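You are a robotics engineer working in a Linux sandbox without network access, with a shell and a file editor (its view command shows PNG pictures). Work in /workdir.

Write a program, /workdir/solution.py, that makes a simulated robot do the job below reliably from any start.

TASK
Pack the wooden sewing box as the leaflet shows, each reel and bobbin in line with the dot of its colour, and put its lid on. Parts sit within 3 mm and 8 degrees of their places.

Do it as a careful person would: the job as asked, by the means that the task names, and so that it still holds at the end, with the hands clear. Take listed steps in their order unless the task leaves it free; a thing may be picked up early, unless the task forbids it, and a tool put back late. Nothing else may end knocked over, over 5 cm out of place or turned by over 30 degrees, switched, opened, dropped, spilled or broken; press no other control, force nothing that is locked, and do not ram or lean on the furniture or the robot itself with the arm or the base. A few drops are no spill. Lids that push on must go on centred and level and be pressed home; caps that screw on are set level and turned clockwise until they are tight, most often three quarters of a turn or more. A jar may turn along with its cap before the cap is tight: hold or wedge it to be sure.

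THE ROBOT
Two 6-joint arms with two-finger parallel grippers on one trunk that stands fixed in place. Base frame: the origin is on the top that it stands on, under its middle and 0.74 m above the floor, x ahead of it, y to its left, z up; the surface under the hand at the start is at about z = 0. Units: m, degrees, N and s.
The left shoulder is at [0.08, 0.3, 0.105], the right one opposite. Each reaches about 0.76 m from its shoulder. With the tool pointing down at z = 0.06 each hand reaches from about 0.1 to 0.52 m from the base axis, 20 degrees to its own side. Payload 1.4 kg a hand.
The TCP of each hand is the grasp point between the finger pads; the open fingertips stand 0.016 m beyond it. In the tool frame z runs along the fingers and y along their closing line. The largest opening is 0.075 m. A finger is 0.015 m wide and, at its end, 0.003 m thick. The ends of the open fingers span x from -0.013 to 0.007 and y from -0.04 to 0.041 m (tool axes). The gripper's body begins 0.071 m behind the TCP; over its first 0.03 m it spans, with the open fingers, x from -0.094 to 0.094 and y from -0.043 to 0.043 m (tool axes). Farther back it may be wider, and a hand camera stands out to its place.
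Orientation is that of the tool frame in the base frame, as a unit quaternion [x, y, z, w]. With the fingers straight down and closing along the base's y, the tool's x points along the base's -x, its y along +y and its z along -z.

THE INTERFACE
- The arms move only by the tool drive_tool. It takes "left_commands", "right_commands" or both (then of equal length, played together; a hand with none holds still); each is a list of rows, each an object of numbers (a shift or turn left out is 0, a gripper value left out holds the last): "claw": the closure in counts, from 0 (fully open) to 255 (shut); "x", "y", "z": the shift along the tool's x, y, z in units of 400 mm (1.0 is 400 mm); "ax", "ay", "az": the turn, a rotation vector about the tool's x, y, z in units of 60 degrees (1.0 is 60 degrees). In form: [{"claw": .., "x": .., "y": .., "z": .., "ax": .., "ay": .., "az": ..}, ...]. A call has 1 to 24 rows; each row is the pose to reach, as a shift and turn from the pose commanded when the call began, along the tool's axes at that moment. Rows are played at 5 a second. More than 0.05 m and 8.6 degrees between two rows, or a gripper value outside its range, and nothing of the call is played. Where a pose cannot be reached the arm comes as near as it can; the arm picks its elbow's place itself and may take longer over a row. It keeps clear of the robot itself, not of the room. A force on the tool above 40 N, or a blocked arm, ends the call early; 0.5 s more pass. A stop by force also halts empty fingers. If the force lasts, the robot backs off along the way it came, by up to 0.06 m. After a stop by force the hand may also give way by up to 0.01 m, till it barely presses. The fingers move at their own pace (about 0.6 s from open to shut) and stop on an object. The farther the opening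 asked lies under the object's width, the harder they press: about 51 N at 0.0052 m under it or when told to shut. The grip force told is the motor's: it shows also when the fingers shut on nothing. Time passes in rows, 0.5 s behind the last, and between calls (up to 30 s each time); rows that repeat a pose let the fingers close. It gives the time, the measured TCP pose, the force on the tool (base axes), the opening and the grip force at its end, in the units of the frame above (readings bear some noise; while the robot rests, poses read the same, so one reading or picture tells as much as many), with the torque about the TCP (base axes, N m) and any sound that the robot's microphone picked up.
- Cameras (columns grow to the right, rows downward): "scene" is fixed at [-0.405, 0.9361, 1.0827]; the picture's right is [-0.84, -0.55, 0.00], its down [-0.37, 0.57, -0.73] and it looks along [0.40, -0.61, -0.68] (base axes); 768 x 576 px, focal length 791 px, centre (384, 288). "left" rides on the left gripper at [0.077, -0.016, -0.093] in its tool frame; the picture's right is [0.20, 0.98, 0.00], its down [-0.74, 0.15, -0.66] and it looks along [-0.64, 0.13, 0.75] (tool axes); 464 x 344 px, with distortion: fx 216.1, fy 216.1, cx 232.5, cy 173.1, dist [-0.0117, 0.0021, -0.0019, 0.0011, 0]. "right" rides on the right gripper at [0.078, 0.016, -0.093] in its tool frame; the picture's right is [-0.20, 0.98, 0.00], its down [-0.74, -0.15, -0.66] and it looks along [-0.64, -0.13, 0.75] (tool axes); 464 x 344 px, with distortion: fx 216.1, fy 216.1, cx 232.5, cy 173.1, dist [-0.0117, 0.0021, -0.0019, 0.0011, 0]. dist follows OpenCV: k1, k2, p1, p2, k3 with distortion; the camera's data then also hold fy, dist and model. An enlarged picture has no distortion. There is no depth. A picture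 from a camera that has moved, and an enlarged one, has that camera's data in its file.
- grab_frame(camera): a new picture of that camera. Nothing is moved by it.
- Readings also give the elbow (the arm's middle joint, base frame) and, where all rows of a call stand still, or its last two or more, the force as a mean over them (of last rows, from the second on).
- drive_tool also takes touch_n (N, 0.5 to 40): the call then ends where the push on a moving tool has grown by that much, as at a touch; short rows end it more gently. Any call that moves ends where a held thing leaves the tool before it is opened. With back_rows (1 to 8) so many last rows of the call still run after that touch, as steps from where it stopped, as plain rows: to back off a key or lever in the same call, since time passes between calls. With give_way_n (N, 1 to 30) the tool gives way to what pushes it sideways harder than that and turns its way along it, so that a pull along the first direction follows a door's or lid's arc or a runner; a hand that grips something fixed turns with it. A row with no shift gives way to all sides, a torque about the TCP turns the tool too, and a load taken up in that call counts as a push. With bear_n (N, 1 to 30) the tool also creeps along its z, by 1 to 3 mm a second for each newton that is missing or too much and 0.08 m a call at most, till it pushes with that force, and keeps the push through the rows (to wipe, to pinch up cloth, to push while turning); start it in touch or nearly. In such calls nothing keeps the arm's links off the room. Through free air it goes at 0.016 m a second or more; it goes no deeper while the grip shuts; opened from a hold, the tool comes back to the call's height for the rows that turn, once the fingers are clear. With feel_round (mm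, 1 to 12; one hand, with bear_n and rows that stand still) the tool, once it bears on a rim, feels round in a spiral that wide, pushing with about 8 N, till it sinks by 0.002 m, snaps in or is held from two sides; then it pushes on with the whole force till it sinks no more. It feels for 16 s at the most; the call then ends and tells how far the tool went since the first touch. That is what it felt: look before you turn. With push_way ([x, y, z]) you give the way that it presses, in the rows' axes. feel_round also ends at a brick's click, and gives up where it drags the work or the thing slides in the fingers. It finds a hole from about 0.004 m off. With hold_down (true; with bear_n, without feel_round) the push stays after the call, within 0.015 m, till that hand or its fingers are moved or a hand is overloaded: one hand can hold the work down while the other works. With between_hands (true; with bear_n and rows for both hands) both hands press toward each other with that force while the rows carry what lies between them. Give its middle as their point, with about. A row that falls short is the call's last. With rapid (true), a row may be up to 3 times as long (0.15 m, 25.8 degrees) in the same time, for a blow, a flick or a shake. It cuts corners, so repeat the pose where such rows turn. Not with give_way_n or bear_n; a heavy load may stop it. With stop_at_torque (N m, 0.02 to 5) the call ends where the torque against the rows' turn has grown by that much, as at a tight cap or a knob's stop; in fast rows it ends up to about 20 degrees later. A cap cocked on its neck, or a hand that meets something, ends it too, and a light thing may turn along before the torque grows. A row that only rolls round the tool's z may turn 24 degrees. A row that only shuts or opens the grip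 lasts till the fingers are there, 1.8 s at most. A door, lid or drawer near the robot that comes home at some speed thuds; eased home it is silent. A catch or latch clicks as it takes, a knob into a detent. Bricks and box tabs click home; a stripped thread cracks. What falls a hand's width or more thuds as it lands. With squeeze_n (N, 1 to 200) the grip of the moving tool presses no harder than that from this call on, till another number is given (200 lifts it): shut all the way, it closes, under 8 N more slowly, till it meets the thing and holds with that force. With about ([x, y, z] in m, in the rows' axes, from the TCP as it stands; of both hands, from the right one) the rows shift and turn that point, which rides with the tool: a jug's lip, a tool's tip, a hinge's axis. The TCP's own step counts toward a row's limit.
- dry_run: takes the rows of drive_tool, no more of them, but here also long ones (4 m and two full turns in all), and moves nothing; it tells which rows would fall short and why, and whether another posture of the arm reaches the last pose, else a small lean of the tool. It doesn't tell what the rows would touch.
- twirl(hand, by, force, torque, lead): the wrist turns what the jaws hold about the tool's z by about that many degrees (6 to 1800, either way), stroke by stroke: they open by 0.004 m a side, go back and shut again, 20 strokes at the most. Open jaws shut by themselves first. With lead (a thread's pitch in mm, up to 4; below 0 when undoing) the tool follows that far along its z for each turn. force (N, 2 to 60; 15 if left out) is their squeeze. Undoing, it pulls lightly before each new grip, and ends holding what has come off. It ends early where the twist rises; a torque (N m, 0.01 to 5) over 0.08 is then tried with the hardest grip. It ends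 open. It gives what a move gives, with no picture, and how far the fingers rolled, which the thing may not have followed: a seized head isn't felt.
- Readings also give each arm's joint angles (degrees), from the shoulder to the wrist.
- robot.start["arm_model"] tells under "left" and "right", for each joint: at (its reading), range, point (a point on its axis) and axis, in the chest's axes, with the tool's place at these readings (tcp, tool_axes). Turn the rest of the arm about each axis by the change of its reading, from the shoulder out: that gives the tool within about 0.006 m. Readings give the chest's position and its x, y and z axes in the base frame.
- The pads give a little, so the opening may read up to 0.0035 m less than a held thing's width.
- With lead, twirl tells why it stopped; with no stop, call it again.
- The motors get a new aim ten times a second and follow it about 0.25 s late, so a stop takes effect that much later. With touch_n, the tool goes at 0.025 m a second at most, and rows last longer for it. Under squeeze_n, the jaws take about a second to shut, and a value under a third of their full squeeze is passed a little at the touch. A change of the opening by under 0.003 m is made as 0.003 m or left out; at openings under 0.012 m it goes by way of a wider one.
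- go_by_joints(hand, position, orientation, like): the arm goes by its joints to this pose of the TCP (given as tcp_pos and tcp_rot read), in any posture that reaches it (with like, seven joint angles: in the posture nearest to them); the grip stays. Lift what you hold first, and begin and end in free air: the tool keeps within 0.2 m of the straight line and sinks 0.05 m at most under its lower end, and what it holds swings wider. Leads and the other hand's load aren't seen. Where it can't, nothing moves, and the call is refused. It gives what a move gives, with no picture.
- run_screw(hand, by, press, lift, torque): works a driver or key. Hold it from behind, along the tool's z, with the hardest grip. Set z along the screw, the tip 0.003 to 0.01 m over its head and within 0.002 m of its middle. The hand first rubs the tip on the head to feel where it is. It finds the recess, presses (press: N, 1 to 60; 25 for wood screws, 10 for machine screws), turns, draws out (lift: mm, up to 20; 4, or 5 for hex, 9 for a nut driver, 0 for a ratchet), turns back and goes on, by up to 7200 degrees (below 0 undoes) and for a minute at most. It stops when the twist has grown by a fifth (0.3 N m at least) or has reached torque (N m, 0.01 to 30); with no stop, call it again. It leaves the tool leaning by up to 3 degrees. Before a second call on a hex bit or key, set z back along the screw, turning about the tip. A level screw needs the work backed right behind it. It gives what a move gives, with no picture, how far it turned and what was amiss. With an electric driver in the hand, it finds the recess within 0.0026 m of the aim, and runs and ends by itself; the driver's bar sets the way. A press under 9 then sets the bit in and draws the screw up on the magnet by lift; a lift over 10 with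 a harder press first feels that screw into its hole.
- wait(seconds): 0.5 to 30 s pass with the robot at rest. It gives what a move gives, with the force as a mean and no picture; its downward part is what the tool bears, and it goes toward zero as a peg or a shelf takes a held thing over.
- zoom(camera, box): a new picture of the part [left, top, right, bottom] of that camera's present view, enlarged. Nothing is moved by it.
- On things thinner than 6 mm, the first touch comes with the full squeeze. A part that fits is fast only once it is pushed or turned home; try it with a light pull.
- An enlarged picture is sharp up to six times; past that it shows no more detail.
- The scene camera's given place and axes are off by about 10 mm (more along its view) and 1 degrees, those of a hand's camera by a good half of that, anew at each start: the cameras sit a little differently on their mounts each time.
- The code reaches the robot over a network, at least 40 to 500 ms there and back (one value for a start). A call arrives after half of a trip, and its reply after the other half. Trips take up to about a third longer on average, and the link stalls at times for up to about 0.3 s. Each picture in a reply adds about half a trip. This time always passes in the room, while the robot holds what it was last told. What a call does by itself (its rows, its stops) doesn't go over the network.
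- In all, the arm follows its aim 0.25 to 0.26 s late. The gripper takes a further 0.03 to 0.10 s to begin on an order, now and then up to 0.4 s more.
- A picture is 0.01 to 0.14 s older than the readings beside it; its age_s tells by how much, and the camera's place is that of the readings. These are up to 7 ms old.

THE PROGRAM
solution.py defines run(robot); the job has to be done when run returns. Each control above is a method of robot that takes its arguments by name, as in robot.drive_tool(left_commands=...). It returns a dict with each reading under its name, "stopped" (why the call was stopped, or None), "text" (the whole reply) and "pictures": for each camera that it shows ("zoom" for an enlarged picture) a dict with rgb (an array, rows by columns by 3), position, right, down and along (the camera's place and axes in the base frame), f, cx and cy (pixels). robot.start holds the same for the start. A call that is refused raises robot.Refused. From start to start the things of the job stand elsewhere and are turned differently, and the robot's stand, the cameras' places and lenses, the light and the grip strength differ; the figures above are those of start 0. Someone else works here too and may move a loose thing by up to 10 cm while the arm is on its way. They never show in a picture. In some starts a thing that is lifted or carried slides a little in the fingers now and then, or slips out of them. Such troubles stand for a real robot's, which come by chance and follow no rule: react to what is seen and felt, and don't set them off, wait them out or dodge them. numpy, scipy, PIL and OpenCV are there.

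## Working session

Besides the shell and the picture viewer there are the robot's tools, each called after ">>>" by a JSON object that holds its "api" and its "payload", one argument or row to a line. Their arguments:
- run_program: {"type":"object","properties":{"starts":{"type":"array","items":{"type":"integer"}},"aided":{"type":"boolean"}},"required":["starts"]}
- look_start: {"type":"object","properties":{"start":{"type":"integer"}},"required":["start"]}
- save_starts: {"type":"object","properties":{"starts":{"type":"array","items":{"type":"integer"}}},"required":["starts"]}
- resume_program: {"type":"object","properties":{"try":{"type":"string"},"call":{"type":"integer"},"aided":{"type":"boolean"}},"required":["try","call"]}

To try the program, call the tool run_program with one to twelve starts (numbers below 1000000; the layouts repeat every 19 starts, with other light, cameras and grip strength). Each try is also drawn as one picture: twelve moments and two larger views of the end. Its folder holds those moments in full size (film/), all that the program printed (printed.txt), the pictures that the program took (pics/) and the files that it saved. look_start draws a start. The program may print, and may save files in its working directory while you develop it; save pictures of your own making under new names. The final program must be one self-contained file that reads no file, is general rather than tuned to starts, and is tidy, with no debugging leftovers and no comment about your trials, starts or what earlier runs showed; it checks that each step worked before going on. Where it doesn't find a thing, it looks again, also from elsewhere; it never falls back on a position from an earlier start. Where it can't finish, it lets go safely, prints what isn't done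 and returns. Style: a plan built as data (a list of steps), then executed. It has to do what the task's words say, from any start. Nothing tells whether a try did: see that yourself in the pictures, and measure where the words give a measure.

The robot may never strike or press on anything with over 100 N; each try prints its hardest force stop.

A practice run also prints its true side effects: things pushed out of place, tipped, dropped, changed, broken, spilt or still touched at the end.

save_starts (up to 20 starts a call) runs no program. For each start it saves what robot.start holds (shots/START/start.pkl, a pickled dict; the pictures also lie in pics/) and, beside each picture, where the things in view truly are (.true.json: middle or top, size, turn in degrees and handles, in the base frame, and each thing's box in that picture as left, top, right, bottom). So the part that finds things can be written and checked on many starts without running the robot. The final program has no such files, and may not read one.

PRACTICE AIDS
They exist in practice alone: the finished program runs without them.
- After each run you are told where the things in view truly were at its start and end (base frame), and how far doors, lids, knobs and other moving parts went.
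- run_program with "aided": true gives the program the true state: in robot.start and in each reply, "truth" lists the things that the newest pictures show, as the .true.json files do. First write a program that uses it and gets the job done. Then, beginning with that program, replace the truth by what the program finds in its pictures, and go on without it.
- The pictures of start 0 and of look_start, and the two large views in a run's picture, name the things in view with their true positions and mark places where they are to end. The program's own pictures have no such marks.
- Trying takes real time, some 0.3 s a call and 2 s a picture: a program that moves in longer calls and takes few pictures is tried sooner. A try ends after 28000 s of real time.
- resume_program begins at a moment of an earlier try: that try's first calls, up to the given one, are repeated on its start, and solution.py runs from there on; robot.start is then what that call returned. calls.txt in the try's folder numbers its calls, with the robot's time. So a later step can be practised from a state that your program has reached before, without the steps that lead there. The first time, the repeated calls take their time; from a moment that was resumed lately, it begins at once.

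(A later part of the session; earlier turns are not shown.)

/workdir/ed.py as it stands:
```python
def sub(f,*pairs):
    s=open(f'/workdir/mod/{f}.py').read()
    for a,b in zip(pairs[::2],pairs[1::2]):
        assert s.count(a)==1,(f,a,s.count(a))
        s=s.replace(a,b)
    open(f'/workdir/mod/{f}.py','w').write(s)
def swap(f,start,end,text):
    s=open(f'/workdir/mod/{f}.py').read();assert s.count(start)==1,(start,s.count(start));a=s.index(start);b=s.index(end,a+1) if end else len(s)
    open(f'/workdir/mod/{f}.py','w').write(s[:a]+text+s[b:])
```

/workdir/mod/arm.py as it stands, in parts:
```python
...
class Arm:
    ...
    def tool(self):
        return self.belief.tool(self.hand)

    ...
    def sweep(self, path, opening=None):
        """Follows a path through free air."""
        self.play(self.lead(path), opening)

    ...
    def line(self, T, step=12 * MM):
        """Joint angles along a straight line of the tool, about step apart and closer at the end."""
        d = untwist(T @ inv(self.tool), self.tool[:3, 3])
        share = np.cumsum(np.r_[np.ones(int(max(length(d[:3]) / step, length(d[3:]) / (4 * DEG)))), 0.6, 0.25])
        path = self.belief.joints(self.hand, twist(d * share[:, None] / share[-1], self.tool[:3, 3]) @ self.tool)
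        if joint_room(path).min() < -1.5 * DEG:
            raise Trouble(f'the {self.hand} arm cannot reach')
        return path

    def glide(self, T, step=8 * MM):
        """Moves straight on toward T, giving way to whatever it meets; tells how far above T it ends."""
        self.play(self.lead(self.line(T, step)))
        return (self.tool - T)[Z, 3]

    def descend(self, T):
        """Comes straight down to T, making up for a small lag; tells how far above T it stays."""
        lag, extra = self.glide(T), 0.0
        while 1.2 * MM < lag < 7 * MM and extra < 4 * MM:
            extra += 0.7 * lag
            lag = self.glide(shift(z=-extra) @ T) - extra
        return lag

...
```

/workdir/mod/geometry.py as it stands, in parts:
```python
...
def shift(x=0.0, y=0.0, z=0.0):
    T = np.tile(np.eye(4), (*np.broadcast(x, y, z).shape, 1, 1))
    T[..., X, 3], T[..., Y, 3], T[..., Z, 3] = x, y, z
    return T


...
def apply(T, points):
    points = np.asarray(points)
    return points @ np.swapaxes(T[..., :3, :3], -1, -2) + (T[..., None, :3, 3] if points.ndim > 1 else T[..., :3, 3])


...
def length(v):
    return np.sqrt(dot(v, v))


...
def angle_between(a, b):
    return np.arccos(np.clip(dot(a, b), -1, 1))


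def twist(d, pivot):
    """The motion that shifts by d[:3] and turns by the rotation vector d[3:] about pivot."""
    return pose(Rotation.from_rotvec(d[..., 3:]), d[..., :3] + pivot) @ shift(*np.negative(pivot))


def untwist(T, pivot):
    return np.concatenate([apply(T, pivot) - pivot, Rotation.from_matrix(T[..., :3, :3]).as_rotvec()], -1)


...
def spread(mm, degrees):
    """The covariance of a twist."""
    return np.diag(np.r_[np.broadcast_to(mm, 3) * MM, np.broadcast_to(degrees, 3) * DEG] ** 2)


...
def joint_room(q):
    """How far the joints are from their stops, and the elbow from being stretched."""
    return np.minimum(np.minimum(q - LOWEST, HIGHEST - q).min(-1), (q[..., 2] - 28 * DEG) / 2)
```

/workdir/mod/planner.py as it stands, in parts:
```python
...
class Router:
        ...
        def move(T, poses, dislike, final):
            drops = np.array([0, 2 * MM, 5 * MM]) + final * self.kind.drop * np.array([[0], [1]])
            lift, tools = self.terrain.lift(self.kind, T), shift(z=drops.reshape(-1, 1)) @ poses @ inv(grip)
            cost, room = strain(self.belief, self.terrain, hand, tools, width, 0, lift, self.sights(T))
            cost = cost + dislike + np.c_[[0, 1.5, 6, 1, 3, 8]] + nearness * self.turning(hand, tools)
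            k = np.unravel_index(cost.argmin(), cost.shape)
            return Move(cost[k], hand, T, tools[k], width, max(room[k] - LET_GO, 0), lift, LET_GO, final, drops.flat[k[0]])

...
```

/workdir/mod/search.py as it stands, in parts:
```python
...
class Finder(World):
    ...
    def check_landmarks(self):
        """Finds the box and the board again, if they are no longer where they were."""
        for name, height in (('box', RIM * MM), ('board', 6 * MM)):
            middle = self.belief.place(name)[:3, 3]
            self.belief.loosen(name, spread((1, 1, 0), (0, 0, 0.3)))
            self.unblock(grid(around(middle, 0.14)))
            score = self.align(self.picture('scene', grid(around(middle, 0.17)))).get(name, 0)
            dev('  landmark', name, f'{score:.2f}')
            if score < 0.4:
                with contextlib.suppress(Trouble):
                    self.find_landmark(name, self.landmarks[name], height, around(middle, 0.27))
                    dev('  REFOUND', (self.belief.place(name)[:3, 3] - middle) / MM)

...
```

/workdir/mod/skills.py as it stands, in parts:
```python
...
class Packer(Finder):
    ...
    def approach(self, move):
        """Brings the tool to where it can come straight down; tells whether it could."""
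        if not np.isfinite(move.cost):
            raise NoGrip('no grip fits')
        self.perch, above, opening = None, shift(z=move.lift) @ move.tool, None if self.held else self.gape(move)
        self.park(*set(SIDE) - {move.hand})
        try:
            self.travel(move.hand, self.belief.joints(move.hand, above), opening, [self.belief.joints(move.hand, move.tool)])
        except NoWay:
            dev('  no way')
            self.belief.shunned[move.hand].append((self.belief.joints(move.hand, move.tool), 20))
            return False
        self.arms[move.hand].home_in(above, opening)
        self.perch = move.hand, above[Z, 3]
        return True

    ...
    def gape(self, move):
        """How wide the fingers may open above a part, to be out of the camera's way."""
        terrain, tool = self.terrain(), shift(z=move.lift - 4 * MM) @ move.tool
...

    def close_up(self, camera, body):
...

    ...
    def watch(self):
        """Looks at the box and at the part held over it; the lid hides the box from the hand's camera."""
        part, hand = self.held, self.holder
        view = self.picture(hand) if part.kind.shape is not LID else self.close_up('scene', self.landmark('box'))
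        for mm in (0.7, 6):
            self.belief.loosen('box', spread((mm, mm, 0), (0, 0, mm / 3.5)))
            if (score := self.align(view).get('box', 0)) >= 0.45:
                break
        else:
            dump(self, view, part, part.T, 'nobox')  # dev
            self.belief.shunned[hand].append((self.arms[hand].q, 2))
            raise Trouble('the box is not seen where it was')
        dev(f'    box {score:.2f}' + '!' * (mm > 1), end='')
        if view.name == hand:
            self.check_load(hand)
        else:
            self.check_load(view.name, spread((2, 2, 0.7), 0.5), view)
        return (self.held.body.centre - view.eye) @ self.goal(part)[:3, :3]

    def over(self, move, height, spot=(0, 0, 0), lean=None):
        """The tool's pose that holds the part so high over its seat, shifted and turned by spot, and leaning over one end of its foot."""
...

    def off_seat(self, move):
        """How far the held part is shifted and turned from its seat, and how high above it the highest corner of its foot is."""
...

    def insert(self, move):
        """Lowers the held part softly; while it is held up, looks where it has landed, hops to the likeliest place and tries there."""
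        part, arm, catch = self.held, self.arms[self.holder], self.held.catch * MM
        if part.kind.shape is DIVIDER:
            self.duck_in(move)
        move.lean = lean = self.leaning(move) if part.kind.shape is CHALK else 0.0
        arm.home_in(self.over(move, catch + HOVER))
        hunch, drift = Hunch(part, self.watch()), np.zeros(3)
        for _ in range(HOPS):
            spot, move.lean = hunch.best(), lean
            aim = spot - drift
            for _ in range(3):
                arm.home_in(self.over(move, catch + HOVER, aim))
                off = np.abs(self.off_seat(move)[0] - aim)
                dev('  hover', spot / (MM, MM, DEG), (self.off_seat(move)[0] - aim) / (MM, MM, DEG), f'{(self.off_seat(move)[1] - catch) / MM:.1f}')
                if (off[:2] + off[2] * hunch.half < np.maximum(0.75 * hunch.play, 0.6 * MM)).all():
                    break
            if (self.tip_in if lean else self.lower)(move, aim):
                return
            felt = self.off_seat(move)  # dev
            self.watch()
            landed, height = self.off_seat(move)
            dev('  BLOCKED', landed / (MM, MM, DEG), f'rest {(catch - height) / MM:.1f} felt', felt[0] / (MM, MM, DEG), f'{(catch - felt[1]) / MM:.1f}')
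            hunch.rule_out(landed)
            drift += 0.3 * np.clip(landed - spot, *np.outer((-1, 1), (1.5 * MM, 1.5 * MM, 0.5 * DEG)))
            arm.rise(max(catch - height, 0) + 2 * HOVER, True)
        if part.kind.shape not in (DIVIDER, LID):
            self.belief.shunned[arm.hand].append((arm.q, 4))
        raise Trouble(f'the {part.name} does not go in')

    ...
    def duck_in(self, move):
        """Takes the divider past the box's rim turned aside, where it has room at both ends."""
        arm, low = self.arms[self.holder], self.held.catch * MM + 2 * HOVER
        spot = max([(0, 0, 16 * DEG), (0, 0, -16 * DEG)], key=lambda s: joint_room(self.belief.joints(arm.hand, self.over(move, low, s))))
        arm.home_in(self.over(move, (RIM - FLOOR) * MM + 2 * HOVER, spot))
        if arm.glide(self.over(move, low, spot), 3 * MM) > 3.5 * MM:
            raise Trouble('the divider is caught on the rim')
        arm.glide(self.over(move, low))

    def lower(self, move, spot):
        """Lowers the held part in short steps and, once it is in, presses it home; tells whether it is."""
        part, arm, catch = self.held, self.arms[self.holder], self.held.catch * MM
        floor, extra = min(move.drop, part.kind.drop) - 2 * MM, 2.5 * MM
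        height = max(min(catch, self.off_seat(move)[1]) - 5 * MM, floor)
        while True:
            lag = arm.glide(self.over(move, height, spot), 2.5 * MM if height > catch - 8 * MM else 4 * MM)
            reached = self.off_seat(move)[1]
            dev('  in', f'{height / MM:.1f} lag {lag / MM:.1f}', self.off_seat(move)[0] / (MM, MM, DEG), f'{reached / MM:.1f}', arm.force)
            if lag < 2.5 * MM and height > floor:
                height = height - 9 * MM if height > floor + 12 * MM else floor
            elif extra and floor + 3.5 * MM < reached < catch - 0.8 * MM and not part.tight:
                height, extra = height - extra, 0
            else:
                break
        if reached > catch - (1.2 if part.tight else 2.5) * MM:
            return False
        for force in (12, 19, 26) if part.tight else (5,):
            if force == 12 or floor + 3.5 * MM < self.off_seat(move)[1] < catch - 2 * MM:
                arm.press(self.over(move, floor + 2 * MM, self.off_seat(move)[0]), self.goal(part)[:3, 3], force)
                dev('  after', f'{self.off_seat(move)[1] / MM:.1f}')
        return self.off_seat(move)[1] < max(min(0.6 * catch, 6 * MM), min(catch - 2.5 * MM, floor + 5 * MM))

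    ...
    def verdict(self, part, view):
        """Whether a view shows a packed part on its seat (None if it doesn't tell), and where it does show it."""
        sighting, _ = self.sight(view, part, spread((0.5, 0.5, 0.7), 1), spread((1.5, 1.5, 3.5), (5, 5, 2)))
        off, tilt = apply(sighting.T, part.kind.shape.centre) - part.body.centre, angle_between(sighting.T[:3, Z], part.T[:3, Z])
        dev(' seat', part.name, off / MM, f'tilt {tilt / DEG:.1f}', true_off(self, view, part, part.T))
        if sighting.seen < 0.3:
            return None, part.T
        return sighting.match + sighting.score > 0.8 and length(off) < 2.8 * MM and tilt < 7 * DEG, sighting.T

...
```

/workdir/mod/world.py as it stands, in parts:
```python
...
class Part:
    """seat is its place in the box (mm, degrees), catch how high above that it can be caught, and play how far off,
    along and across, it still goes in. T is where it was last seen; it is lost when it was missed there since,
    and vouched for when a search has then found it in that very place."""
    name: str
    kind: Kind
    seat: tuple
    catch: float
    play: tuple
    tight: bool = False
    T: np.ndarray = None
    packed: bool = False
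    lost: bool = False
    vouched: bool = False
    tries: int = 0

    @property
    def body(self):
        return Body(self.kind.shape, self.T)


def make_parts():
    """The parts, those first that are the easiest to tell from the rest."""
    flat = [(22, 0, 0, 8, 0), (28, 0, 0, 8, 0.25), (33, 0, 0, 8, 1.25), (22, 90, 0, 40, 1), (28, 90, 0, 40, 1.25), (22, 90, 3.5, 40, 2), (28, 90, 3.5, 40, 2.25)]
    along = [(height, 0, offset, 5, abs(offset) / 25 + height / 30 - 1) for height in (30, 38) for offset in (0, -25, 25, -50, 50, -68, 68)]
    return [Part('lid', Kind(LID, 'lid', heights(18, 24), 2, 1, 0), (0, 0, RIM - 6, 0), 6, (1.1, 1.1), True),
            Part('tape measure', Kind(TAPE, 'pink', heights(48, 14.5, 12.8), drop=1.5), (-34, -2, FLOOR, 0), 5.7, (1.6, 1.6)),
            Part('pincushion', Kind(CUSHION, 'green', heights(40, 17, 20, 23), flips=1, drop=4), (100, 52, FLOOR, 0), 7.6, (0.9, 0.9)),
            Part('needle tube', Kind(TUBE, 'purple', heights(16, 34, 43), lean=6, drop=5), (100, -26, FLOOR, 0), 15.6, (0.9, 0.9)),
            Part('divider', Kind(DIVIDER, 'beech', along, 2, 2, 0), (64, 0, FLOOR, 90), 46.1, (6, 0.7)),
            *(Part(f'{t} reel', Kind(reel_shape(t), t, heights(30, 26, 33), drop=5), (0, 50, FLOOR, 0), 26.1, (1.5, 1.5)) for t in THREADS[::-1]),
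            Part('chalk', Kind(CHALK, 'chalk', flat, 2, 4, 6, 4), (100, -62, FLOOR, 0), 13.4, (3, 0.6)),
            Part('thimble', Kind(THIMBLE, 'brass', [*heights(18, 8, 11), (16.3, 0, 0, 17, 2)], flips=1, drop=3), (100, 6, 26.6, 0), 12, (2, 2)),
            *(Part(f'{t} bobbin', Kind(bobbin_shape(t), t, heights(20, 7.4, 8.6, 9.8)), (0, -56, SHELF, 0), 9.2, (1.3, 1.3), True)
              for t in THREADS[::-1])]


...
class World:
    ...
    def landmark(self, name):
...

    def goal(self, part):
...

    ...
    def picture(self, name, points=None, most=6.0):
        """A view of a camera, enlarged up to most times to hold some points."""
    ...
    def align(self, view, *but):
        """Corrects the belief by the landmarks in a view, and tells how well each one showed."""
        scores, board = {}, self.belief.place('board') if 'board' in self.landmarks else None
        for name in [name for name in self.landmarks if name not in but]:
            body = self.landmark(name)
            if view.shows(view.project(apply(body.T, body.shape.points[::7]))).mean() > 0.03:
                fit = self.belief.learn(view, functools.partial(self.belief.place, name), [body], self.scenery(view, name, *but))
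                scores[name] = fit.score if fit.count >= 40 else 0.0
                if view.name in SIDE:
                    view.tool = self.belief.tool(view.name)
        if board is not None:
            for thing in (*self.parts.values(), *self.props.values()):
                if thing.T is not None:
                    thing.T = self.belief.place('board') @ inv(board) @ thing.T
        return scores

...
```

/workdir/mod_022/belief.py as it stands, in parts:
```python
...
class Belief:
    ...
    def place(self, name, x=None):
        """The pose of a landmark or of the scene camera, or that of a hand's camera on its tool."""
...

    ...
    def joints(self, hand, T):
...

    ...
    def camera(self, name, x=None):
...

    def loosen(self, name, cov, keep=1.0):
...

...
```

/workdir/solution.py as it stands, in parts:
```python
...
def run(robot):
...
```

```bash
cd /workdir; export OMP_NUM_THREADS=1; cat > e1.py <<'E'
from ed import *
sub('arm','''        """Joint angles along a straight line of the tool, about step apart and closer at the end."""
        d = untwist(T @ inv(self.tool), self.tool[:3, 3])
        share = np.cumsum(np.r_[np.ones(int(max(length(d[:3]) / step, length(d[3:]) / (4 * DEG)))), 0.6, 0.25])
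        path = self.belief.joints(self.hand, twist(d * share[:, None] / share[-1], self.tool[:3, 3]) @ self.tool)
''','''        """Joint angles along a line of the tool, about step apart and closer at the end; a long way down is lined up early."""
        d = untwist(T @ inv(self.tool), self.tool[:3, 3])
        haste = np.where((d[Z] < -0.02) & (np.arange(6) != Z), 3, 1)
        share = np.cumsum(np.r_[np.ones(int(max(length((haste * d)[:3]) / step, length((haste * d)[3:]) / (4 * DEG)))), 0.6, 0.25])
        path = self.belief.joints(self.hand, twist(d * np.minimum(np.outer(share / share[-1], haste), 1), self.tool[:3, 3]) @ self.tool)
''')
sub('skills','''        """Brings the tool to where it can come straight down; tells whether it could."""''',
'''        """Brings the tool to where it can come straight down, over the box to above its rim; tells whether it could."""''',
'''        self.perch, above, opening = None, shift(z=move.lift) @ move.tool, None if self.held else self.gape(move)
''','''        lifts = np.linspace(move.lift, max(move.lift, move.final * ((RIM + 6) * MM - move.T[Z, 3])), 5)
        reached = joint_room(self.belief.joints(move.hand, shift(z=lifts) @ move.tool)) > 1.5 * DEG
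        self.perch, above, opening = None, shift(z=max(lifts[reached], default=move.lift)) @ move.tool, None if self.held else self.gape(move)
''',"self.perch = move.hand, above[Z, 3]","self.perch = move.hand, move.tool[Z, 3] + move.lift",
'''        """Looks at the box and at the part held over it; the lid hides the box from the hand's camera."""
        part, hand = self.held, self.holder
        view = self.picture(hand) if part.kind.shape is not LID else self.close_up('scene', self.landmark('box'))
        for mm in (0.7, 6):
            self.belief.loosen('box', spread((mm, mm, 0), (0, 0, mm / 3.5)))
            if (score := self.align(view).get('box', 0)) >= 0.45:
                break
''','''        """Looks at the box and at the part held over it. The lid hides the box from the hand's camera and, low down, from all."""
        part, hand, lid = self.held, self.holder, self.held.kind.shape is LID
        view = self.close_up('scene', self.landmark('box')) if lid else self.picture(hand)
        for mm, least in ((0.3, 0.45),) if lid else ((0.7, 0.45), (6, 0.55)):
            self.belief.loosen('box', spread((mm, mm, 0), (0, 0, mm / 3.5)))
            if (score := self.align(view).get('box', lid)) >= least:
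                break
''',
"""            if (self.tip_in if lean else self.lower)(move, aim):
""","""            if (self.tip_in if lean else self.rub_in if part.kind.shape is DIVIDER else self.lower)(move, aim):
""",
"""            aim = spot - drift
""","""            aim = spot - drift
            aim = aim + BIAS * (part.kind.shape is DIVIDER and _ == 0)  # dev
""",
"if arm.glide(self.over(move, low, spot), 3 * MM) > 3.5 * MM:","if arm.descend(self.over(move, low, spot), 3 * MM) > 3.5 * MM:",
'''    def lower(self, move, spot):''','''    def rub_in(self, move, spot):
        """Lowers the divider; if it lands on its guides, rubs it to and fro so that its ends drop into their slots."""
        arm, across = self.arms[self.holder], self.goal(self.held)[:3, Y]
        if self.lower(move, spot):
            return True
        landed, sway = arm.tool, 0
        for end in (7, -7, 11, -11, 0):
            way, sway = np.linspace(sway, end, abs(end - sway) // 2 + 1)[1:, None] * across - (0, 0, 4), end
            arm.sweep(self.belief.joints(arm.hand, shift(*way.T * MM) @ landed))
            dev('  rub', end, self.off_seat(move)[0] / (MM, MM, DEG), f'{(landed - arm.tool)[Z, 3] / MM:.1f} {self.off_seat(move)[1] / MM:.1f}', arm.force)
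        return self.lower(move, self.off_seat(move)[0])

    def lower(self, move, spot):''',
"""        for force in (12, 19, 26) if part.tight else (5,):
            if force == 12 or floor""","""        for force in (12, 19, 26) if part.tight else (5,):
            if force <= part.tight or floor""",
"""        off, tilt = apply(sighting.T, part.kind.shape.centre) - part.body.centre, angle_between(sighting.T[:3, Z], part.T[:3, Z])
""","""        off, tilt = apply(sighting.T, part.kind.shape.centre) - part.body.centre, angle_between(sighting.T[:3, Z], part.T[:3, Z])
        most_off, most_tilt = (3.5 * MM, 0.9 * DEG) if part.kind.shape is LID else (2.8 * MM, 7 * DEG)
""","length(off) < 2.8 * MM and tilt < 7 * DEG","length(off) < most_off and tilt < most_tilt")
sub('arm','''    def descend(self, T):''','''    def descend(self, T, step=8 * MM):''',"lag, extra = self.glide(T), 0.0","lag, extra = self.glide(T, step), 0.0")
sub('world',"""    along and across, it still goes in. T is where""","""    along and across, it still goes in; tight is the least force that presses it home. T is where""",
"    tight: bool = False","    tight: float = 0","(1.1, 1.1), True)","(1.1, 1.1), 19)","(1.3, 1.3), True)","(1.3, 1.3), 12)",
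"""                scores[name] = fit.score if fit.count >= 40 else 0.0
""","""                scores |= {name: fit.score} if fit.count >= 40 else {}
""","and tells how well each one showed.","and tells how well each one that should show did.")
sub('dev',"ONLY=()","BIAS=np.zeros(3)\nONLY=()")
E
python e1.py; sed -n 6,12p mod/world.py; cat build.py | tail -12; python build.py dev "ONLY=('divider','lid')" "BIAS=np.array([0,1.5*MM,0.7*DEG])"; grep -n "^BIAS\|^ONLY" solution.py
```

```text
@dataclasses.dataclass(eq=False)
class Part:
    """seat is its place in the box (mm, degrees), catch how high above that it can be caught, and play how far off,
    along and across, it still goes in; tight is the least force that presses it home. T is where it was last seen; it is lost when it was missed there since,
    and vouched for when a search has then found it in that very place."""
    name: str
    kind: Kind
"""build.py [dev] [ONLY=(...)] [RESUME=(run,n)]: joins mod/*.py into solution.py"""
import re,sys
DEV='dev' in sys.argv;out=[]
for m in 'geometry shapes vision belief'.split()+['dev']*DEV+'arm planner world search skills job'.split():
    text=open(f'/workdir/mod/{m}.py').read()
    if m=='dev': text+=''.join(a+'\n' for a in sys.argv if '=' in a)
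    lines=[l for l in text.split('\n') if not re.match(r'from \w+ import \*',l)]
    if not DEV: lines=[l for l in lines if not l.endswith('# dev') and not l.strip().startswith('dev(')]
    out.append('\n'.join(lines).strip('\n'))
head=open('/workdir/mod/head.txt').read()
open('/workdir/solution.py','w').write(head+'\n\n\n'.join(out)+'\n')
compile(open('/workdir/solution.py').read(),'solution.py','exec');print(sum(o.count('\n') for o in out),'lines')
2233 lines
803:BIAS=np.zeros(3)
804:ONLY=()
833:ONLY=('divider','lid')
834:BIAS=np.array([0,1.5*MM,0.7*DEG])
```

```bash
cd /workdir; export OMP_NUM_THREADS=1; cat > e1.py <<'E'
from ed import *
sub('search',"if score < 0.4:","if score < 0.6:")
sub('world',"""    along and across, it still goes in; tight is the least force that presses it home. T is where it was last seen; it is lost when it was missed there since,
    and vouched for when a search has then found it in that very place.""","""    along and across, it still goes in; tight is the least force that presses it home. T is where it was last seen;
    it is lost when it was missed there since, and vouched for when a search has then found it in that very place.""")
E
python e1.py; python build.py dev "ONLY=('divider','lid')" "BIAS=np.array([0,1.5*MM,0.7*DEG])"
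```

```text
2233 lines
```

>>> {"api": "run_program", "payload": {
  "starts": [4,2,8,10],
  "aided": true
}}

```text
start 4: the program ran to its end; ended at 243 s after 145 calls; force stops 0; side effects: none; picture: runs/027_start4/film.png
truly, at the start (base frame, m): wooden sewing box middle [0.303, 0.236, 0.034], turned 157.0 degrees; cotton reel middle [0.435, -0.096, 0.028], turned -90.0 degrees; plastic bobbin middle [0.257, -0.014, 0.012], turned -123.0 degrees; cotton reel middle [0.374, -0.184, 0.028], turned -135.0 degrees; plastic bobbin middle [0.315, -0.034, 0.012], turned -90.0 degrees; cotton reel middle [0.385, -0.064, 0.028], turned 148.0 degrees; plastic bobbin middle [0.13, 0.016, 0.006], turned -82.0 degrees; cotton reel middle [0.309, -0.174, 0.028], turned 120.0 degrees; plastic bobbin middle [0.138, -0.035, 0.006], turned 156.0 degrees; cotton reel middle [0.435, -0.158, 0.028], turned -90.0 degrees; plastic bobbin middle [0.313, 0.02, 0.012], turned -22.0 degrees; pink tape measure middle [0.056, -0.091, 0.009], turned -8.0 degrees; green pincushion middle [0.315, -0.096, 0.026], turned -90.0 degrees; brass thimble middle [0.508, -0.209, 0.008], turned -1.0 degrees; purple needle tube middle [0.389, -0.129, 0.032], turned 165.0 degrees; blue marking chalk middle [0.375, 0.028, 0.026], turned -90.0 degrees
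truly, at the end (base frame, m): wooden sewing box middle [0.301, 0.235, 0.034], turned 155.0 degrees; cotton reel middle [0.435, -0.096, 0.028], turned -90.0 degrees; plastic bobbin middle [0.256, -0.014, 0.012], turned -123.0 degrees; cotton reel middle [0.374, -0.184, 0.028], turned -135.0 degrees; plastic bobbin middle [0.314, -0.034, 0.012], turned -90.0 degrees; cotton reel middle [0.385, -0.064, 0.028], turned 148.0 degrees; plastic bobbin middle [0.13, 0.016, 0.006], turned -82.0 degrees; cotton reel middle [0.308, -0.174, 0.028], turned 120.0 degrees; plastic bobbin middle [0.138, -0.035, 0.006], turned 156.0 degrees; cotton reel middle [0.435, -0.158, 0.028], turned -90.0 degrees; plastic bobbin middle [0.313, 0.02, 0.012], turned -22.0 degrees; pink tape measure middle [0.056, -0.091, 0.009], turned -8.0 degrees; green pincushion middle [0.314, -0.096, 0.026], turned -90.0 degrees; brass thimble middle [0.508, -0.209, 0.008], turned -1.0 degrees; purple needle tube middle [0.388, -0.129, 0.032], turned 165.0 degrees; blue marking chalk middle [0.374, 0.028, 0.026], turned -90.0 degrees
The sewing box is packed and its lid is on.

start 2: the program ran to its end; ended at 309 s after 152 calls; force stops 0; side effects: none; picture: runs/027_start2/film.png
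truly, at the start (base frame, m): wooden sewing box middle [0.369, 0.227, 0.034], turned 92.0 degrees; cotton reel middle [0.435, -0.096, 0.028], turned -90.0 degrees; plastic bobbin middle [0.281, -0.19, 0.01], turned 84.0 degrees; cotton reel middle [0.375, -0.158, 0.028], turned -90.0 degrees; plastic bobbin middle [0.413, 0.023, 0.012], turned 104.0 degrees; cotton reel middle [0.307, 0.007, 0.028], turned -77.0 degrees; plastic bobbin middle [0.194, 0.064, 0.006], turned 98.0 degrees; cotton reel middle [0.435, -0.034, 0.028], turned -90.0 degrees; plastic bobbin middle [0.245, 0.042, 0.012], turned -120.0 degrees; cotton reel middle [0.371, -0.077, 0.028], turned 51.0 degrees; plastic bobbin middle [0.315, -0.158, 0.012], turned -90.0 degrees; pink tape measure middle [0.141, 0.049, 0.009], turned -94.0 degrees; green pincushion middle [0.315, -0.096, 0.026], turned -90.0 degrees; brass thimble middle [0.46, -0.2, 0.011], turned 24.0 degrees; purple needle tube middle [0.436, -0.16, 0.032], turned -32.0 degrees; blue marking chalk middle [0.375, 0.028, 0.026], turned -90.0 degrees
truly, at the end (base frame, m): wooden sewing box middle [0.369, 0.227, 0.034], turned 92.0 degrees; cotton reel middle [0.434, -0.096, 0.028], turned -90.0 degrees; plastic bobbin middle [0.281, -0.19, 0.01], turned 85.0 degrees; cotton reel middle [0.374, -0.158, 0.028], turned -90.0 degrees; plastic bobbin middle [0.412, 0.023, 0.012], turned 104.0 degrees; cotton reel middle [0.306, 0.007, 0.028], turned -77.0 degrees; plastic bobbin middle [0.194, 0.064, 0.006], turned 98.0 degrees; cotton reel middle [0.434, -0.034, 0.028], turned -90.0 degrees; plastic bobbin middle [0.244, 0.042, 0.012], turned -120.0 degrees; cotton reel middle [0.37, -0.077, 0.028], turned 51.0 degrees; plastic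 bobbin middle [0.314, -0.158, 0.012], turned -90.0 degrees; pink tape measure middle [0.141, 0.049, 0.009], turned -94.0 degrees; green pincushion middle [0.314, -0.096, 0.026], turned -90.0 degrees; brass thimble middle [0.46, -0.2, 0.011], turned 24.0 degrees; purple needle tube middle [0.435, -0.16, 0.032], turned -32.0 degrees; blue marking chalk middle [0.374, 0.028, 0.026], turned -90.0 degrees
The sewing box is packed and its lid is on.

start 8: the program ran to its end; ended at 1172 s after 608 calls; force stops 0; side effects: none; picture: runs/027_start8/film.png
truly, at the start (base frame, m): wooden sewing box middle [0.339, 0.235, 0.034], turned -93.0 degrees; cotton reel middle [0.435, -0.096, 0.028], turned -90.0 degrees; plastic bobbin middle [0.064, -0.085, 0.006], turned 148.0 degrees; cotton reel middle [0.374, -0.183, 0.028], turned -179.0 degrees; plastic bobbin middle [0.426, -0.138, 0.012], turned -73.0 degrees; cotton reel middle [0.435, 0.028, 0.028], turned -90.0 degrees; plastic bobbin middle [0.165, -0.074, 0.006], turned 116.0 degrees; cotton reel middle [0.435, -0.034, 0.028], turned -90.0 degrees; plastic bobbin middle [0.199, 0.05, 0.006], turned -155.0 degrees; cotton reel middle [0.474, -0.22, 0.015], turned 178.0 degrees; plastic bobbin middle [0.315, -0.158, 0.012], turned -90.0 degrees; pink tape measure middle [0.127, 0.008, 0.009], turned -153.0 degrees; green pincushion middle [0.315, -0.096, 0.026], turned -90.0 degrees; brass thimble middle [0.494, 0.081, 0.008], turned 1.0 degrees; purple needle tube middle [0.375, -0.034, 0.032], turned -90.0 degrees; blue marking chalk middle [0.375, 0.028, 0.026], turned -90.0 degrees
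truly, at the end (base frame, m): wooden sewing box middle [0.315, 0.244, 0.034], turned -100.0 degrees; cotton reel middle [0.435, -0.096, 0.028], turned -90.0 degrees; plastic bobbin middle [0.064, -0.085, 0.006], turned 148.0 degrees; cotton reel middle [0.374, -0.183, 0.028], turned -179.0 degrees; plastic bobbin middle [0.426, -0.138, 0.012], turned -73.0 degrees; cotton reel middle [0.435, 0.028, 0.028], turned -90.0 degrees; plastic bobbin middle [0.165, -0.074, 0.006], turned 116.0 degrees; cotton reel middle [0.435, -0.034, 0.028], turned -91.0 degrees; plastic bobbin middle [0.199, 0.05, 0.006], turned -155.0 degrees; cotton reel middle [0.474, -0.22, 0.015], turned 178.0 degrees; plastic bobbin middle [0.315, -0.158, 0.012], turned -90.0 degrees; pink tape measure middle [0.127, 0.008, 0.009], turned -153.0 degrees; green pincushion middle [0.315, -0.096, 0.026], turned -90.0 degrees; brass thimble middle [0.494, 0.081, 0.008], turned 1.0 degrees; purple needle tube middle [0.375, -0.034, 0.032], turned -90.0 degrees; blue marking chalk middle [0.375, 0.028, 0.026], turned -90.0 degrees
slide the divider in: the left arm fell short
slide the divider in: the left hand does not come free
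slide the divider in: the left hand does not come free
slide the divider in: the left hand does not come free
slide the divider in: the left hand does not come free
slide the divider in: the divider is not seen where it was
slide the divider in: the divider is not seen where it was
slide the divider in: the divider is not seen where it was
slide the divider in: the divider is not seen where it was
slide the divider in: the divider is not seen where it was
slide the divider in: the divider is not seen where it was
slide the divider in: the divider is not seen where it was
slide the divider in: the divider is not seen where it was
slide the divider in: the divider is not seen where it was
slide the divider in: the divider is not seen where it was
slide the divider in: the divider is not seen where it was
slide the divider in: the divider could not be packed
Not done: slide the divider in; check the packed box; put the lid on

start 10: the program ran to its end; ended at 255 s after 147 calls; force stops 0; side effects: none; picture: runs/027_start10/film.png
truly, at the start (base frame, m): wooden sewing box middle [0.311, 0.233, 0.034], turned -174.0 degrees; cotton reel middle [0.435, -0.096, 0.028], turned -90.0 degrees; plastic bobbin middle [0.092, -0.167, 0.006], turned -73.0 degrees; cotton reel middle [0.38, -0.199, 0.025], turned 71.0 degrees; plastic bobbin middle [0.513, -0.192, 0.006], turned -67.0 degrees; cotton reel middle [0.435, 0.028, 0.028], turned -90.0 degrees; plastic bobbin middle [0.121, 0.012, 0.006], turned 14.0 degrees; cotton reel middle [0.401, -0.031, 0.028], turned 11.0 degrees; plastic bobbin middle [0.118, -0.121, 0.006], turned -111.0 degrees; cotton reel middle [0.439, -0.146, 0.028], turned 5.0 degrees; plastic bobbin middle [0.431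, -0.19, 0.01], turned -19.0 degrees; pink tape measure middle [0.29, 0.025, 0.015], turned -90.0 degrees; green pincushion middle [0.301, -0.095, 0.026], turned -17.0 degrees; brass thimble middle [0.52, -0.105, 0.011], turned -23.0 degrees; purple needle tube middle [0.353, -0.044, 0.032], turned 176.0 degrees; blue marking chalk middle [0.375, 0.028, 0.026], turned -90.0 degrees
truly, at the end (base frame, m): wooden sewing box middle [0.311, 0.233, 0.034], turned -173.0 degrees; cotton reel middle [0.435, -0.096, 0.028], turned -90.0 degrees; plastic bobbin middle [0.092, -0.167, 0.006], turned -73.0 degrees; cotton reel middle [0.38, -0.199, 0.025], turned 72.0 degrees; plastic bobbin middle [0.513, -0.192, 0.006], turned -67.0 degrees; cotton reel middle [0.435, 0.028, 0.028], turned -90.0 degrees; plastic bobbin middle [0.121, 0.012, 0.006], turned 14.0 degrees; cotton reel middle [0.401, -0.031, 0.028], turned 11.0 degrees; plastic bobbin middle [0.118, -0.121, 0.006], turned -111.0 degrees; cotton reel middle [0.439, -0.146, 0.028], turned 5.0 degrees; plastic bobbin middle [0.431, -0.19, 0.01], turned -19.0 degrees; pink tape measure middle [0.29, 0.025, 0.015], turned -90.0 degrees; green pincushion middle [0.301, -0.095, 0.026], turned -17.0 degrees; brass thimble middle [0.52, -0.105, 0.011], turned -23.0 degrees; purple needle tube middle [0.353, -0.044, 0.032], turned 175.0 degrees; blue marking chalk middle [0.375, 0.028, 0.026], turned -90.0 degrees
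The sewing box is packed and its lid is on.
```

```bash
cd /workdir; ls runs | tail -20; cat runs/027_start8/dev.txt | head -150
```

```text
022_start3
022_start7
023_start3
024_start12
024_start17
024_start4
024_start8
025_start1
025_start17
025_start2
025_start4
025_start5
025_start6
025_start8
025_start9
026_start5
027_start10
027_start2
027_start4
027_start8
calibrate left 0.94 [ -5.2  -0.3 -12.4   0.4  -0.1  -0.8]
calibrate right 0.94 [-1.   6.2 -3.5  0.8  0.5  0.8]
dots ('white', 'black', 'red', 'blue', 'yellow') [0 1 2 3 4]
divider 47 67 154
    0.50/0.92 0.50/0.98 seen 0.97 study [-0.2 -1.2  0.1] tilt 0.3 
  take left cost 5.1 room 26.8 above -1.0
  down [-0.1  1.3 -2. ] [-0.1 -0.3  0.6 -0.3  0.1 -0. ]
  grip 4.3 5.0 [-2.5  0.  -3.1]
    0.48/0.78 0.48/0.78 seen 0.84 load [-1.3  0.1 -1.1] [ 0.4 -0.1 -0.2] 
  put cost 1.0 room 7.7 True [337.4 167.1   8.6]
    box 0.90    0.49/0.91 0.48/0.91 seen 0.84 load [-0.1  0.1  0.2] [-0.   0.1 -0.1] 
    box 0.89    0.33/0.85 0.31/0.89 seen 0.80 load [ 0.1  0.1 -0.1] [-0.1  0.1 -0. ] 
  hover [0. 0. 0.] [ 1.3 -0.1 -0.1] 7.3
  in 41.1 lag 4.6 [0.7 2.  0.5] 46.4 [-0.3  0.1  5.2]
  rub 7 [1.3 3.7 0.2] -0.6 48.4 [ 1.3 -1.5  3.3]
  rub -7 [2.  0.5 0.4] -0.2 48.0 [-0.4  1.4  3.9]
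  rub 11 [2.2 2.2 0.4] 0.7 47.2 [ 0.5 -2.5  0.1]
  rub -11 [ 1.5 -1.3  0.5] 1.5 46.7 [-1.2  2.6  2.6]
  rub 0 [1.3 1.4 0.6] 1.4 46.3 [ 0.8 -0.9  0.8]
  in 41.1 lag 0.7 [0.7 1.  0.5] 42.3 [-2.7 -0.7  4.4]
  in 32.1 lag 5.3 [-0.5  1.6  0.6] 37.4 [-4.4  0.3  6.7]
  in 29.6 lag 7.7 [-0.6  1.5  0.4] 37.3 [-6.1  0.   8.8]
  pressed 5 [-1.7 -0.1 26.3] [-11.5   4.   29.1]
  after 40.3
    box 0.91    0.26/0.86 0.21/0.88 seen 0.59 load [-0.9  1.4 -0.7] [-0.7  1.4 -0.5] 
  BLOCKED [3.1 1.9 0.6] rest 6.4 felt [ 2.5 -0.6 -0.1] 5.8
  hover [0. 0. 0.] [-2.2  0.6 -0.2] -0.3
  hover [0. 0. 0.] [-0.5 -0.4 -0. ] 5.8
  in 41.1 lag 3.6 [ 5.9 -3.3 -0.2] 48.3 [-0.3  0.4  2.9]
  rub 7 [ 9.   0.1 -0.2] 1.4 48.8 [ 2.2 -3.2  1.3]
  rub -7 [ 9.6 -8.8  0.2] 1.9 48.1 [-0.7  1.1 -0.3]
  rub 11 [ 9.7  4.5 -0.3] 2.0 47.9 [-0.3 -1.   1. ]
  rub -11 [  9.  -13.8   0.4] 1.8 47.9 [-1.9  2.  -0.8]
  rub 0 [ 7.  -6.2 -0.5] 2.4 47.7 [ 1.4 -1.2  0.2]
  in 41.1 lag 3.7 [11.3 -8.3 -0.4] 46.8 [-1.2  0.4  1.2]
    box 0.87    0.39/0.92 0.37/0.91 seen 0.66 load [-3.5  0.9 -3.1] [-0.1 -2.2 -0.5] 
  BLOCKED [ 19.3 -10.5   0.4] rest -9.3 felt [11.3 -8.3 -0.4] -0.7
  hover [0. 0. 0.] [ 2.3 -0.5  0.1] 7.0
  hover [0. 0. 0.] [ 2.6 -1.2  0.1] 1.4
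  hover [0. 0. 0.] [ 2.6 -0.6  0.3] 6.9
  in 41.1 lag 4.1 [ 1.5 -0.4 -0.3] 46.0 [ 0.2 -0.8  4.8]
  rub 7 [ 1.6 -0.4 -0.8] -0.1 46.6 [ 0.5 -0.6  2.2]
  rub -7 [ 1.6 -2.5 -0.7] 0.0 46.5 [-0.4  2.3  3.7]
  rub 11 [ 1.7  1.6 -0.6] 2.3 43.5 [ 0.3 -1.6  0.6]
  rub -11 [ 1.5 -1.7 -0.5] 3.5 42.5 [-0.8  2.4  0.2]
  rub 0 [ 1.7  0.6 -0.2] 3.6 42.7 [-0.2 -0.5 -0.3]
  in 37.7 lag 3.4 [ 1.9  0.2 -0.4] 41.9 [-0.3  0.9  2.5]
  in 35.2 lag 4.0 [ 1.7  0.2 -0.3] 39.7 [-3.  -0.3  3. ]
  pressed 5 [-3.9  0.9 28.4] [-13.1   4.8  33.3]
  after 39.3
    box 0.91    0.21/0.83 0.16/0.95 seen 0.52 load SLID [-4.7  1.2 -5.2] [-0.2 -3.8 -0.8] 
  BLOCKED [ 4.1 -0.1 -0.3] rest 2.3 felt [ 1.4 -1.5 -1.1] 6.8
  hover [0. 0. 0.] [-1.2  0.8 -0.1] 1.2
  hover [0. 0. 0.] [-1.  -1.1 -0.2] 4.5
  hover [0. 0. 0.] [-1.4  0.1 -0.1] 1.1
  in 41.1 lag 4.2 [-2.6  0.2 -0.4] 45.8 [ 0.5 -0.6  2.7]
  rub 7 [-2.2  1.9 -0.4] -0.1 46.6 [-0.2 -0.9  0.9]
  rub -7 [-2.2 -1.4 -0.8] -0.1 47.2 [-0.9  0.5  3.2]
  rub 11 [-2.4  5.4 -0.4] 1.3 44.5 [-0.7 -0.8  0.1]
  rub -11 [-2.1  2.1 -0.2] 2.4 44.1 [-0.3  4.7 -0.8]
  rub 0 [-2.5  3.4 -0.3] 2.6 44.5 [ 1.2 -0.8 -0.7]
  in 39.5 lag 2.7 [-1.9  3.1 -0.4] 43.5 [-2.9  1.   2.3]
  in 37.0 lag 5.0 [-2.   3.3 -0.4] 42.9 [-2.3  0.7  3.5]
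  pressed 5 [-4.1  1.2 27. ] [-10.8   3.6  29.9]
  after 38.3
    box 0.92    0.16/0.89 0.24/0.95 seen 0.48 load SLID [-2.5 -0.1 -3.3] [-0.3 -1.8  0.5] 
  BLOCKED [ 5.1  1.4 -0.3] rest 0.5 felt [-1.7  2.5 -1. ] 7.8
  hover [0. 0. 0.] [ 2.  -0.3 -0. ] 3.5
  in 41.1 lag 4.3 [-0.2 -0.3 -0. ] 46.6 [ 1.9 -0.2  2.3]
  rub 7 [ 0.1  2.8 -0. ] 0.0 47.3 [ 0.8 -1.3  0.7]
  rub -7 [ 0.6 -1.7 -0.3] 0.1 47.5 [-2.3  1.4  4. ]
  rub 11 [-0.4  5.6 -0.2] 0.5 46.4 [ 1.1 -0.8  0.5]
  rub -11 [0.3 2.3 0.1] 2.8 44.7 [0.1 3.7 0.4]
  rub 0 [-0.3  3.6  0. ] 3.1 44.6 [0.6 0.1 0.6]
  in 39.6 lag 2.0 [ 0.2  4.1 -0.1] 42.8 [-2.9  0.7  2.2]
  in 30.6 lag 5.6 [-1.5  4.  -0.2] 36.7 [-3.2  0.9  4. ]
  in 28.1 lag 7.9 [-1.4  4.  -0.2] 36.5 [-4.1  1.1  7.2]
  pressed 5 [-2.8  0.3 26.9] [-10.2   3.5  30.4]
  after 39.7
    box 0.88    0.24/0.89 0.30/0.81 seen 0.48 load [-0.1  0.4 -0.2] [-0.   0.4 -0.1] 
  BLOCKED [4.7 2.2 0.5] rest 6.4 felt [ 0.6  2.3 -0.7] 6.4
  hover [0. 0. 0.] [ 0.7  0.4 -0.2] 1.4
  hover [0. 0. 0.] [ 0.6 -0.7  0.2] 7.1
  hover [0. 0. 0.] [ 0.4  0.5 -0.2] 1.8
  in 41.1 lag 3.6 [-1.9 -1.4 -0.2] 46.2 [ 2.2 -1.4  2.4]
  rub 7 [-1.3  0.6 -0.6] -0.2 47.9 [ 0.4 -0.3 -0.1]
  rub -7 [-1.2 -4.4 -0.4] -0.1 47.3 [-1.3  1.5  2.9]
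  rub 11 [-1.3  4.7 -0.1] 0.0 47.4 [ 0.4 -0.3  0. ]
  rub -11 [ -1.9 -10.6  -0.1] 2.4 44.0 [-0.4 -0.2 -0.5]
  rub 0 [-1.5 -4.9 -0.3] 1.4 45.6 [ 1.8 -0.9 -0.3]
  in 40.6 lag 0.3 [-2.2 -5.6 -0.3] 41.0 [-0.3  0.2  0.3]
  in 31.6 lag 3.3 [-2.3 -6.4 -0.4] 35.5 [-2.1  1.5  2.2]
  in 29.1 lag 5.4 [-2.1 -5.6 -0.3] 35.1 [-2.1 -0.1  4.9]
  pressed 5 [-2.8  0.5 26.2] [-9.9  5.4 30. ]
  after 38.1
    box 0.91    0.16/0.84 0.27/0.79 seen 0.41 load [-0.1  1.   0.2] [-0.1  1.6 -0.2] 
  BLOCKED [ 5.1 -7.5  0.4] rest 10.0 felt [-0.7 -7.3 -0.9] 8.0
  hover [0. 0. 0.] [ 1.6 -1.5  0.1] 6.9
  hover [0. 0. 0.] [ 1.5 -0.5  0.3] 1.7
  hover [0. 0. 0.] [ 1.3 -1.5 -0.1] 6.4
  in 41.1 lag 2.4 [-1.2 -0.7 -0.3] 43.6 [ 0.5 -0.5  3.5]
  in 32.1 lag 10.8 [-0.1 -1.2 -0.5] 45.4 [0.8 0.3 7. ]
  rub 7 [-0.3  1.8 -0.5] -0.1 45.8 [-0.2 -2.1  2.6]
  rub -7 [ 0.3 -2.8 -0.6] 0.4 45.1 [-1.9  2.   2.9]
  rub 11 [-0.2  6.2 -0.5] 0.2 45.7 [ 0.7 -0.8  0.5]
  rub -11 [-0.   3.4 -0.5] 4.1 41.2 [ 0.7  3.3 -0.4]
  rub 0 [-0.6  4.5 -0.5] 2.5 43.0 [ 2.1 -1.3 -0.5]
  in 38.0 lag 0.8 [-0.6  5.4 -0.3] 39.7 [-1.5  0.7  0.8]
  in 29.0 lag 4.4 [-1.4  6.  -0.4] 33.4 [-2.6  0.6  5. ]
  in 26.5 lag 6.8 [-1.4  5.9 -0.4] 33.3 [-2.9  0.7  6.7]
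  pressed 5 [-2.8  0.  24.8] [-10.1   4.6  29.6]
  after 35.8
    box 0.90    0.13/0.73 0.26/0.84 seen 0.40 load SLID [ 0.2  1.2 -0.9] [ 0.3  3.1 -0.6] 
  BLOCKED [5.1 2.8 0.4] rest 10.8 felt [ 0.2  3.8 -1.1] 10.3
  hover [0. 0. 0.] [0.7 0.4 0.2] 6.4
  hover [0. 0. 0.] [0.8 0.7 0.1] 3.2
  hover [0. 0. 0.] [ 0.6 -0.8 -0.2] 5.1
  in 41.1 lag 3.3 [-2.2 -0.7 -0.6] 44.8 [ 0.1 -0.3  4.6]
  in 38.6 lag 5.0 [-2.2 -1.  -0.5] 44.3 [0.1 0.3 5.8]
  rub 7 [-2.2  0.5 -0.3] -0.3 44.9 [-0.2 -1.2  4.6]
  rub -7 [-1.7 -2.6 -0.7] -0.4 45.3 [0.  2.1 4.8]
  rub 11 [-1.8  2.6 -0.8] -0.1 45.2 [ 0.8 -1.4  2.1]
  rub -11 [-1.4 -6.3 -0.4] 0.4 44.0 [-0.2  0.9  1.4]
  rub 0 [-1.9 -4.9 -0.5] 0.1 44.7 [-0.1 -1.1  3. ]
  in 39.7 lag 3.2 [-2.1 -5.7 -0.6] 43.9 [0.  1.4 4.6]
  in 37.2 lag 5.3 [-1.8 -5.9 -0.7] 43.2 [-0.7  2.1  5. ]
  pressed 5 [ 0.7 -0.9 26.5] [-9.7  5.  29.3]
  after 39.3
    box 0.92    0.34/0.54 0.28/0.78 seen 0.57 load SLID [-3.1 -0.6 -5.5] [0.  0.2 1.6] 
  BLOCKED [11.  -7.2 -1.1] rest 0.5 felt [ 4.  -7.7 -1. ] 6.8
  hover [0. 0. 0.] [-3.2 -0.   0. ] 4.7
  in 41.1 lag 6.6 [-5.4 -1.2 -0.7] 47.8 [-0.9  1.2  6.2]
  rub 7 [-4.6  2.4 -0.6] -0.6 48.4 [ 0.7 -2.2  4. ]
  rub -7 [-2.9 -3.5 -0.7] -0.4 48.7 [0.5 2.5 4.2]
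  rub 11 [-3.   4.2 -0.8] -0.2 49.0 [ 0.4 -1.4  3.7]
  rub -11 [-1.5 -6.5 -0.6] -0.1 49.3 [0.3 3.1 4.3]
  rub 0 [-2.5 -3.6 -0.5] -0.4 50.0 [ 1.  -2.   2.7]
  in 41.1 lag 5.3 [-2.  -4.5 -0.7] 47.1 [-0.1  1.1  7. ]
    box 0.92    0.30/0.55 0.37/0.81 seen 0.58 load SLID [ 3.6 -0.2  2.2] [ 0.1  7.8 -0.1] 
  BLOCKED [-6.1 -4.6 -0.4] rest -7.4 felt [-2.  -4.5 -0.7] -1.0
  hover [0. 0. 0.] [-1.2 -3.8 -0.6] 8.8
  hover [0. 0. 0.] [ 1.7 -2.4  0. ] 6.4
  hover [0. 0. 0.] [ 1.6 -2.   0. ] 7.8
  in 41.1 lag 4.6 [ 2.5 -1.6 -0.1] 48.7 [0.  0.1 4.7]
  rub 7 [7.  1.7 0. ] 1.1 49.9 [-0.2 -1.6  2.8]
  rub -7 [ 7.5 -1.3  0.4] 1.0 50.6 [0.2 4.3 4.8]
  rub 11 [ 7.6  4.4 -0.2] 1.2 50.4 [-0.7 -1.5  4.1]
  rub -11 [ 7.4 -1.5  0.8] 1.4 50.0 [-1.5  2.5  5.8]
  rub 0 [ 7.4 -1.3  0.8] 1.4 50.6 [ 0.4 -1.3  3.1]
  in 41.1 lag 2.1 [8.1 0.1 1. ] 44.3 [-4.7  1.8  7.5]
```

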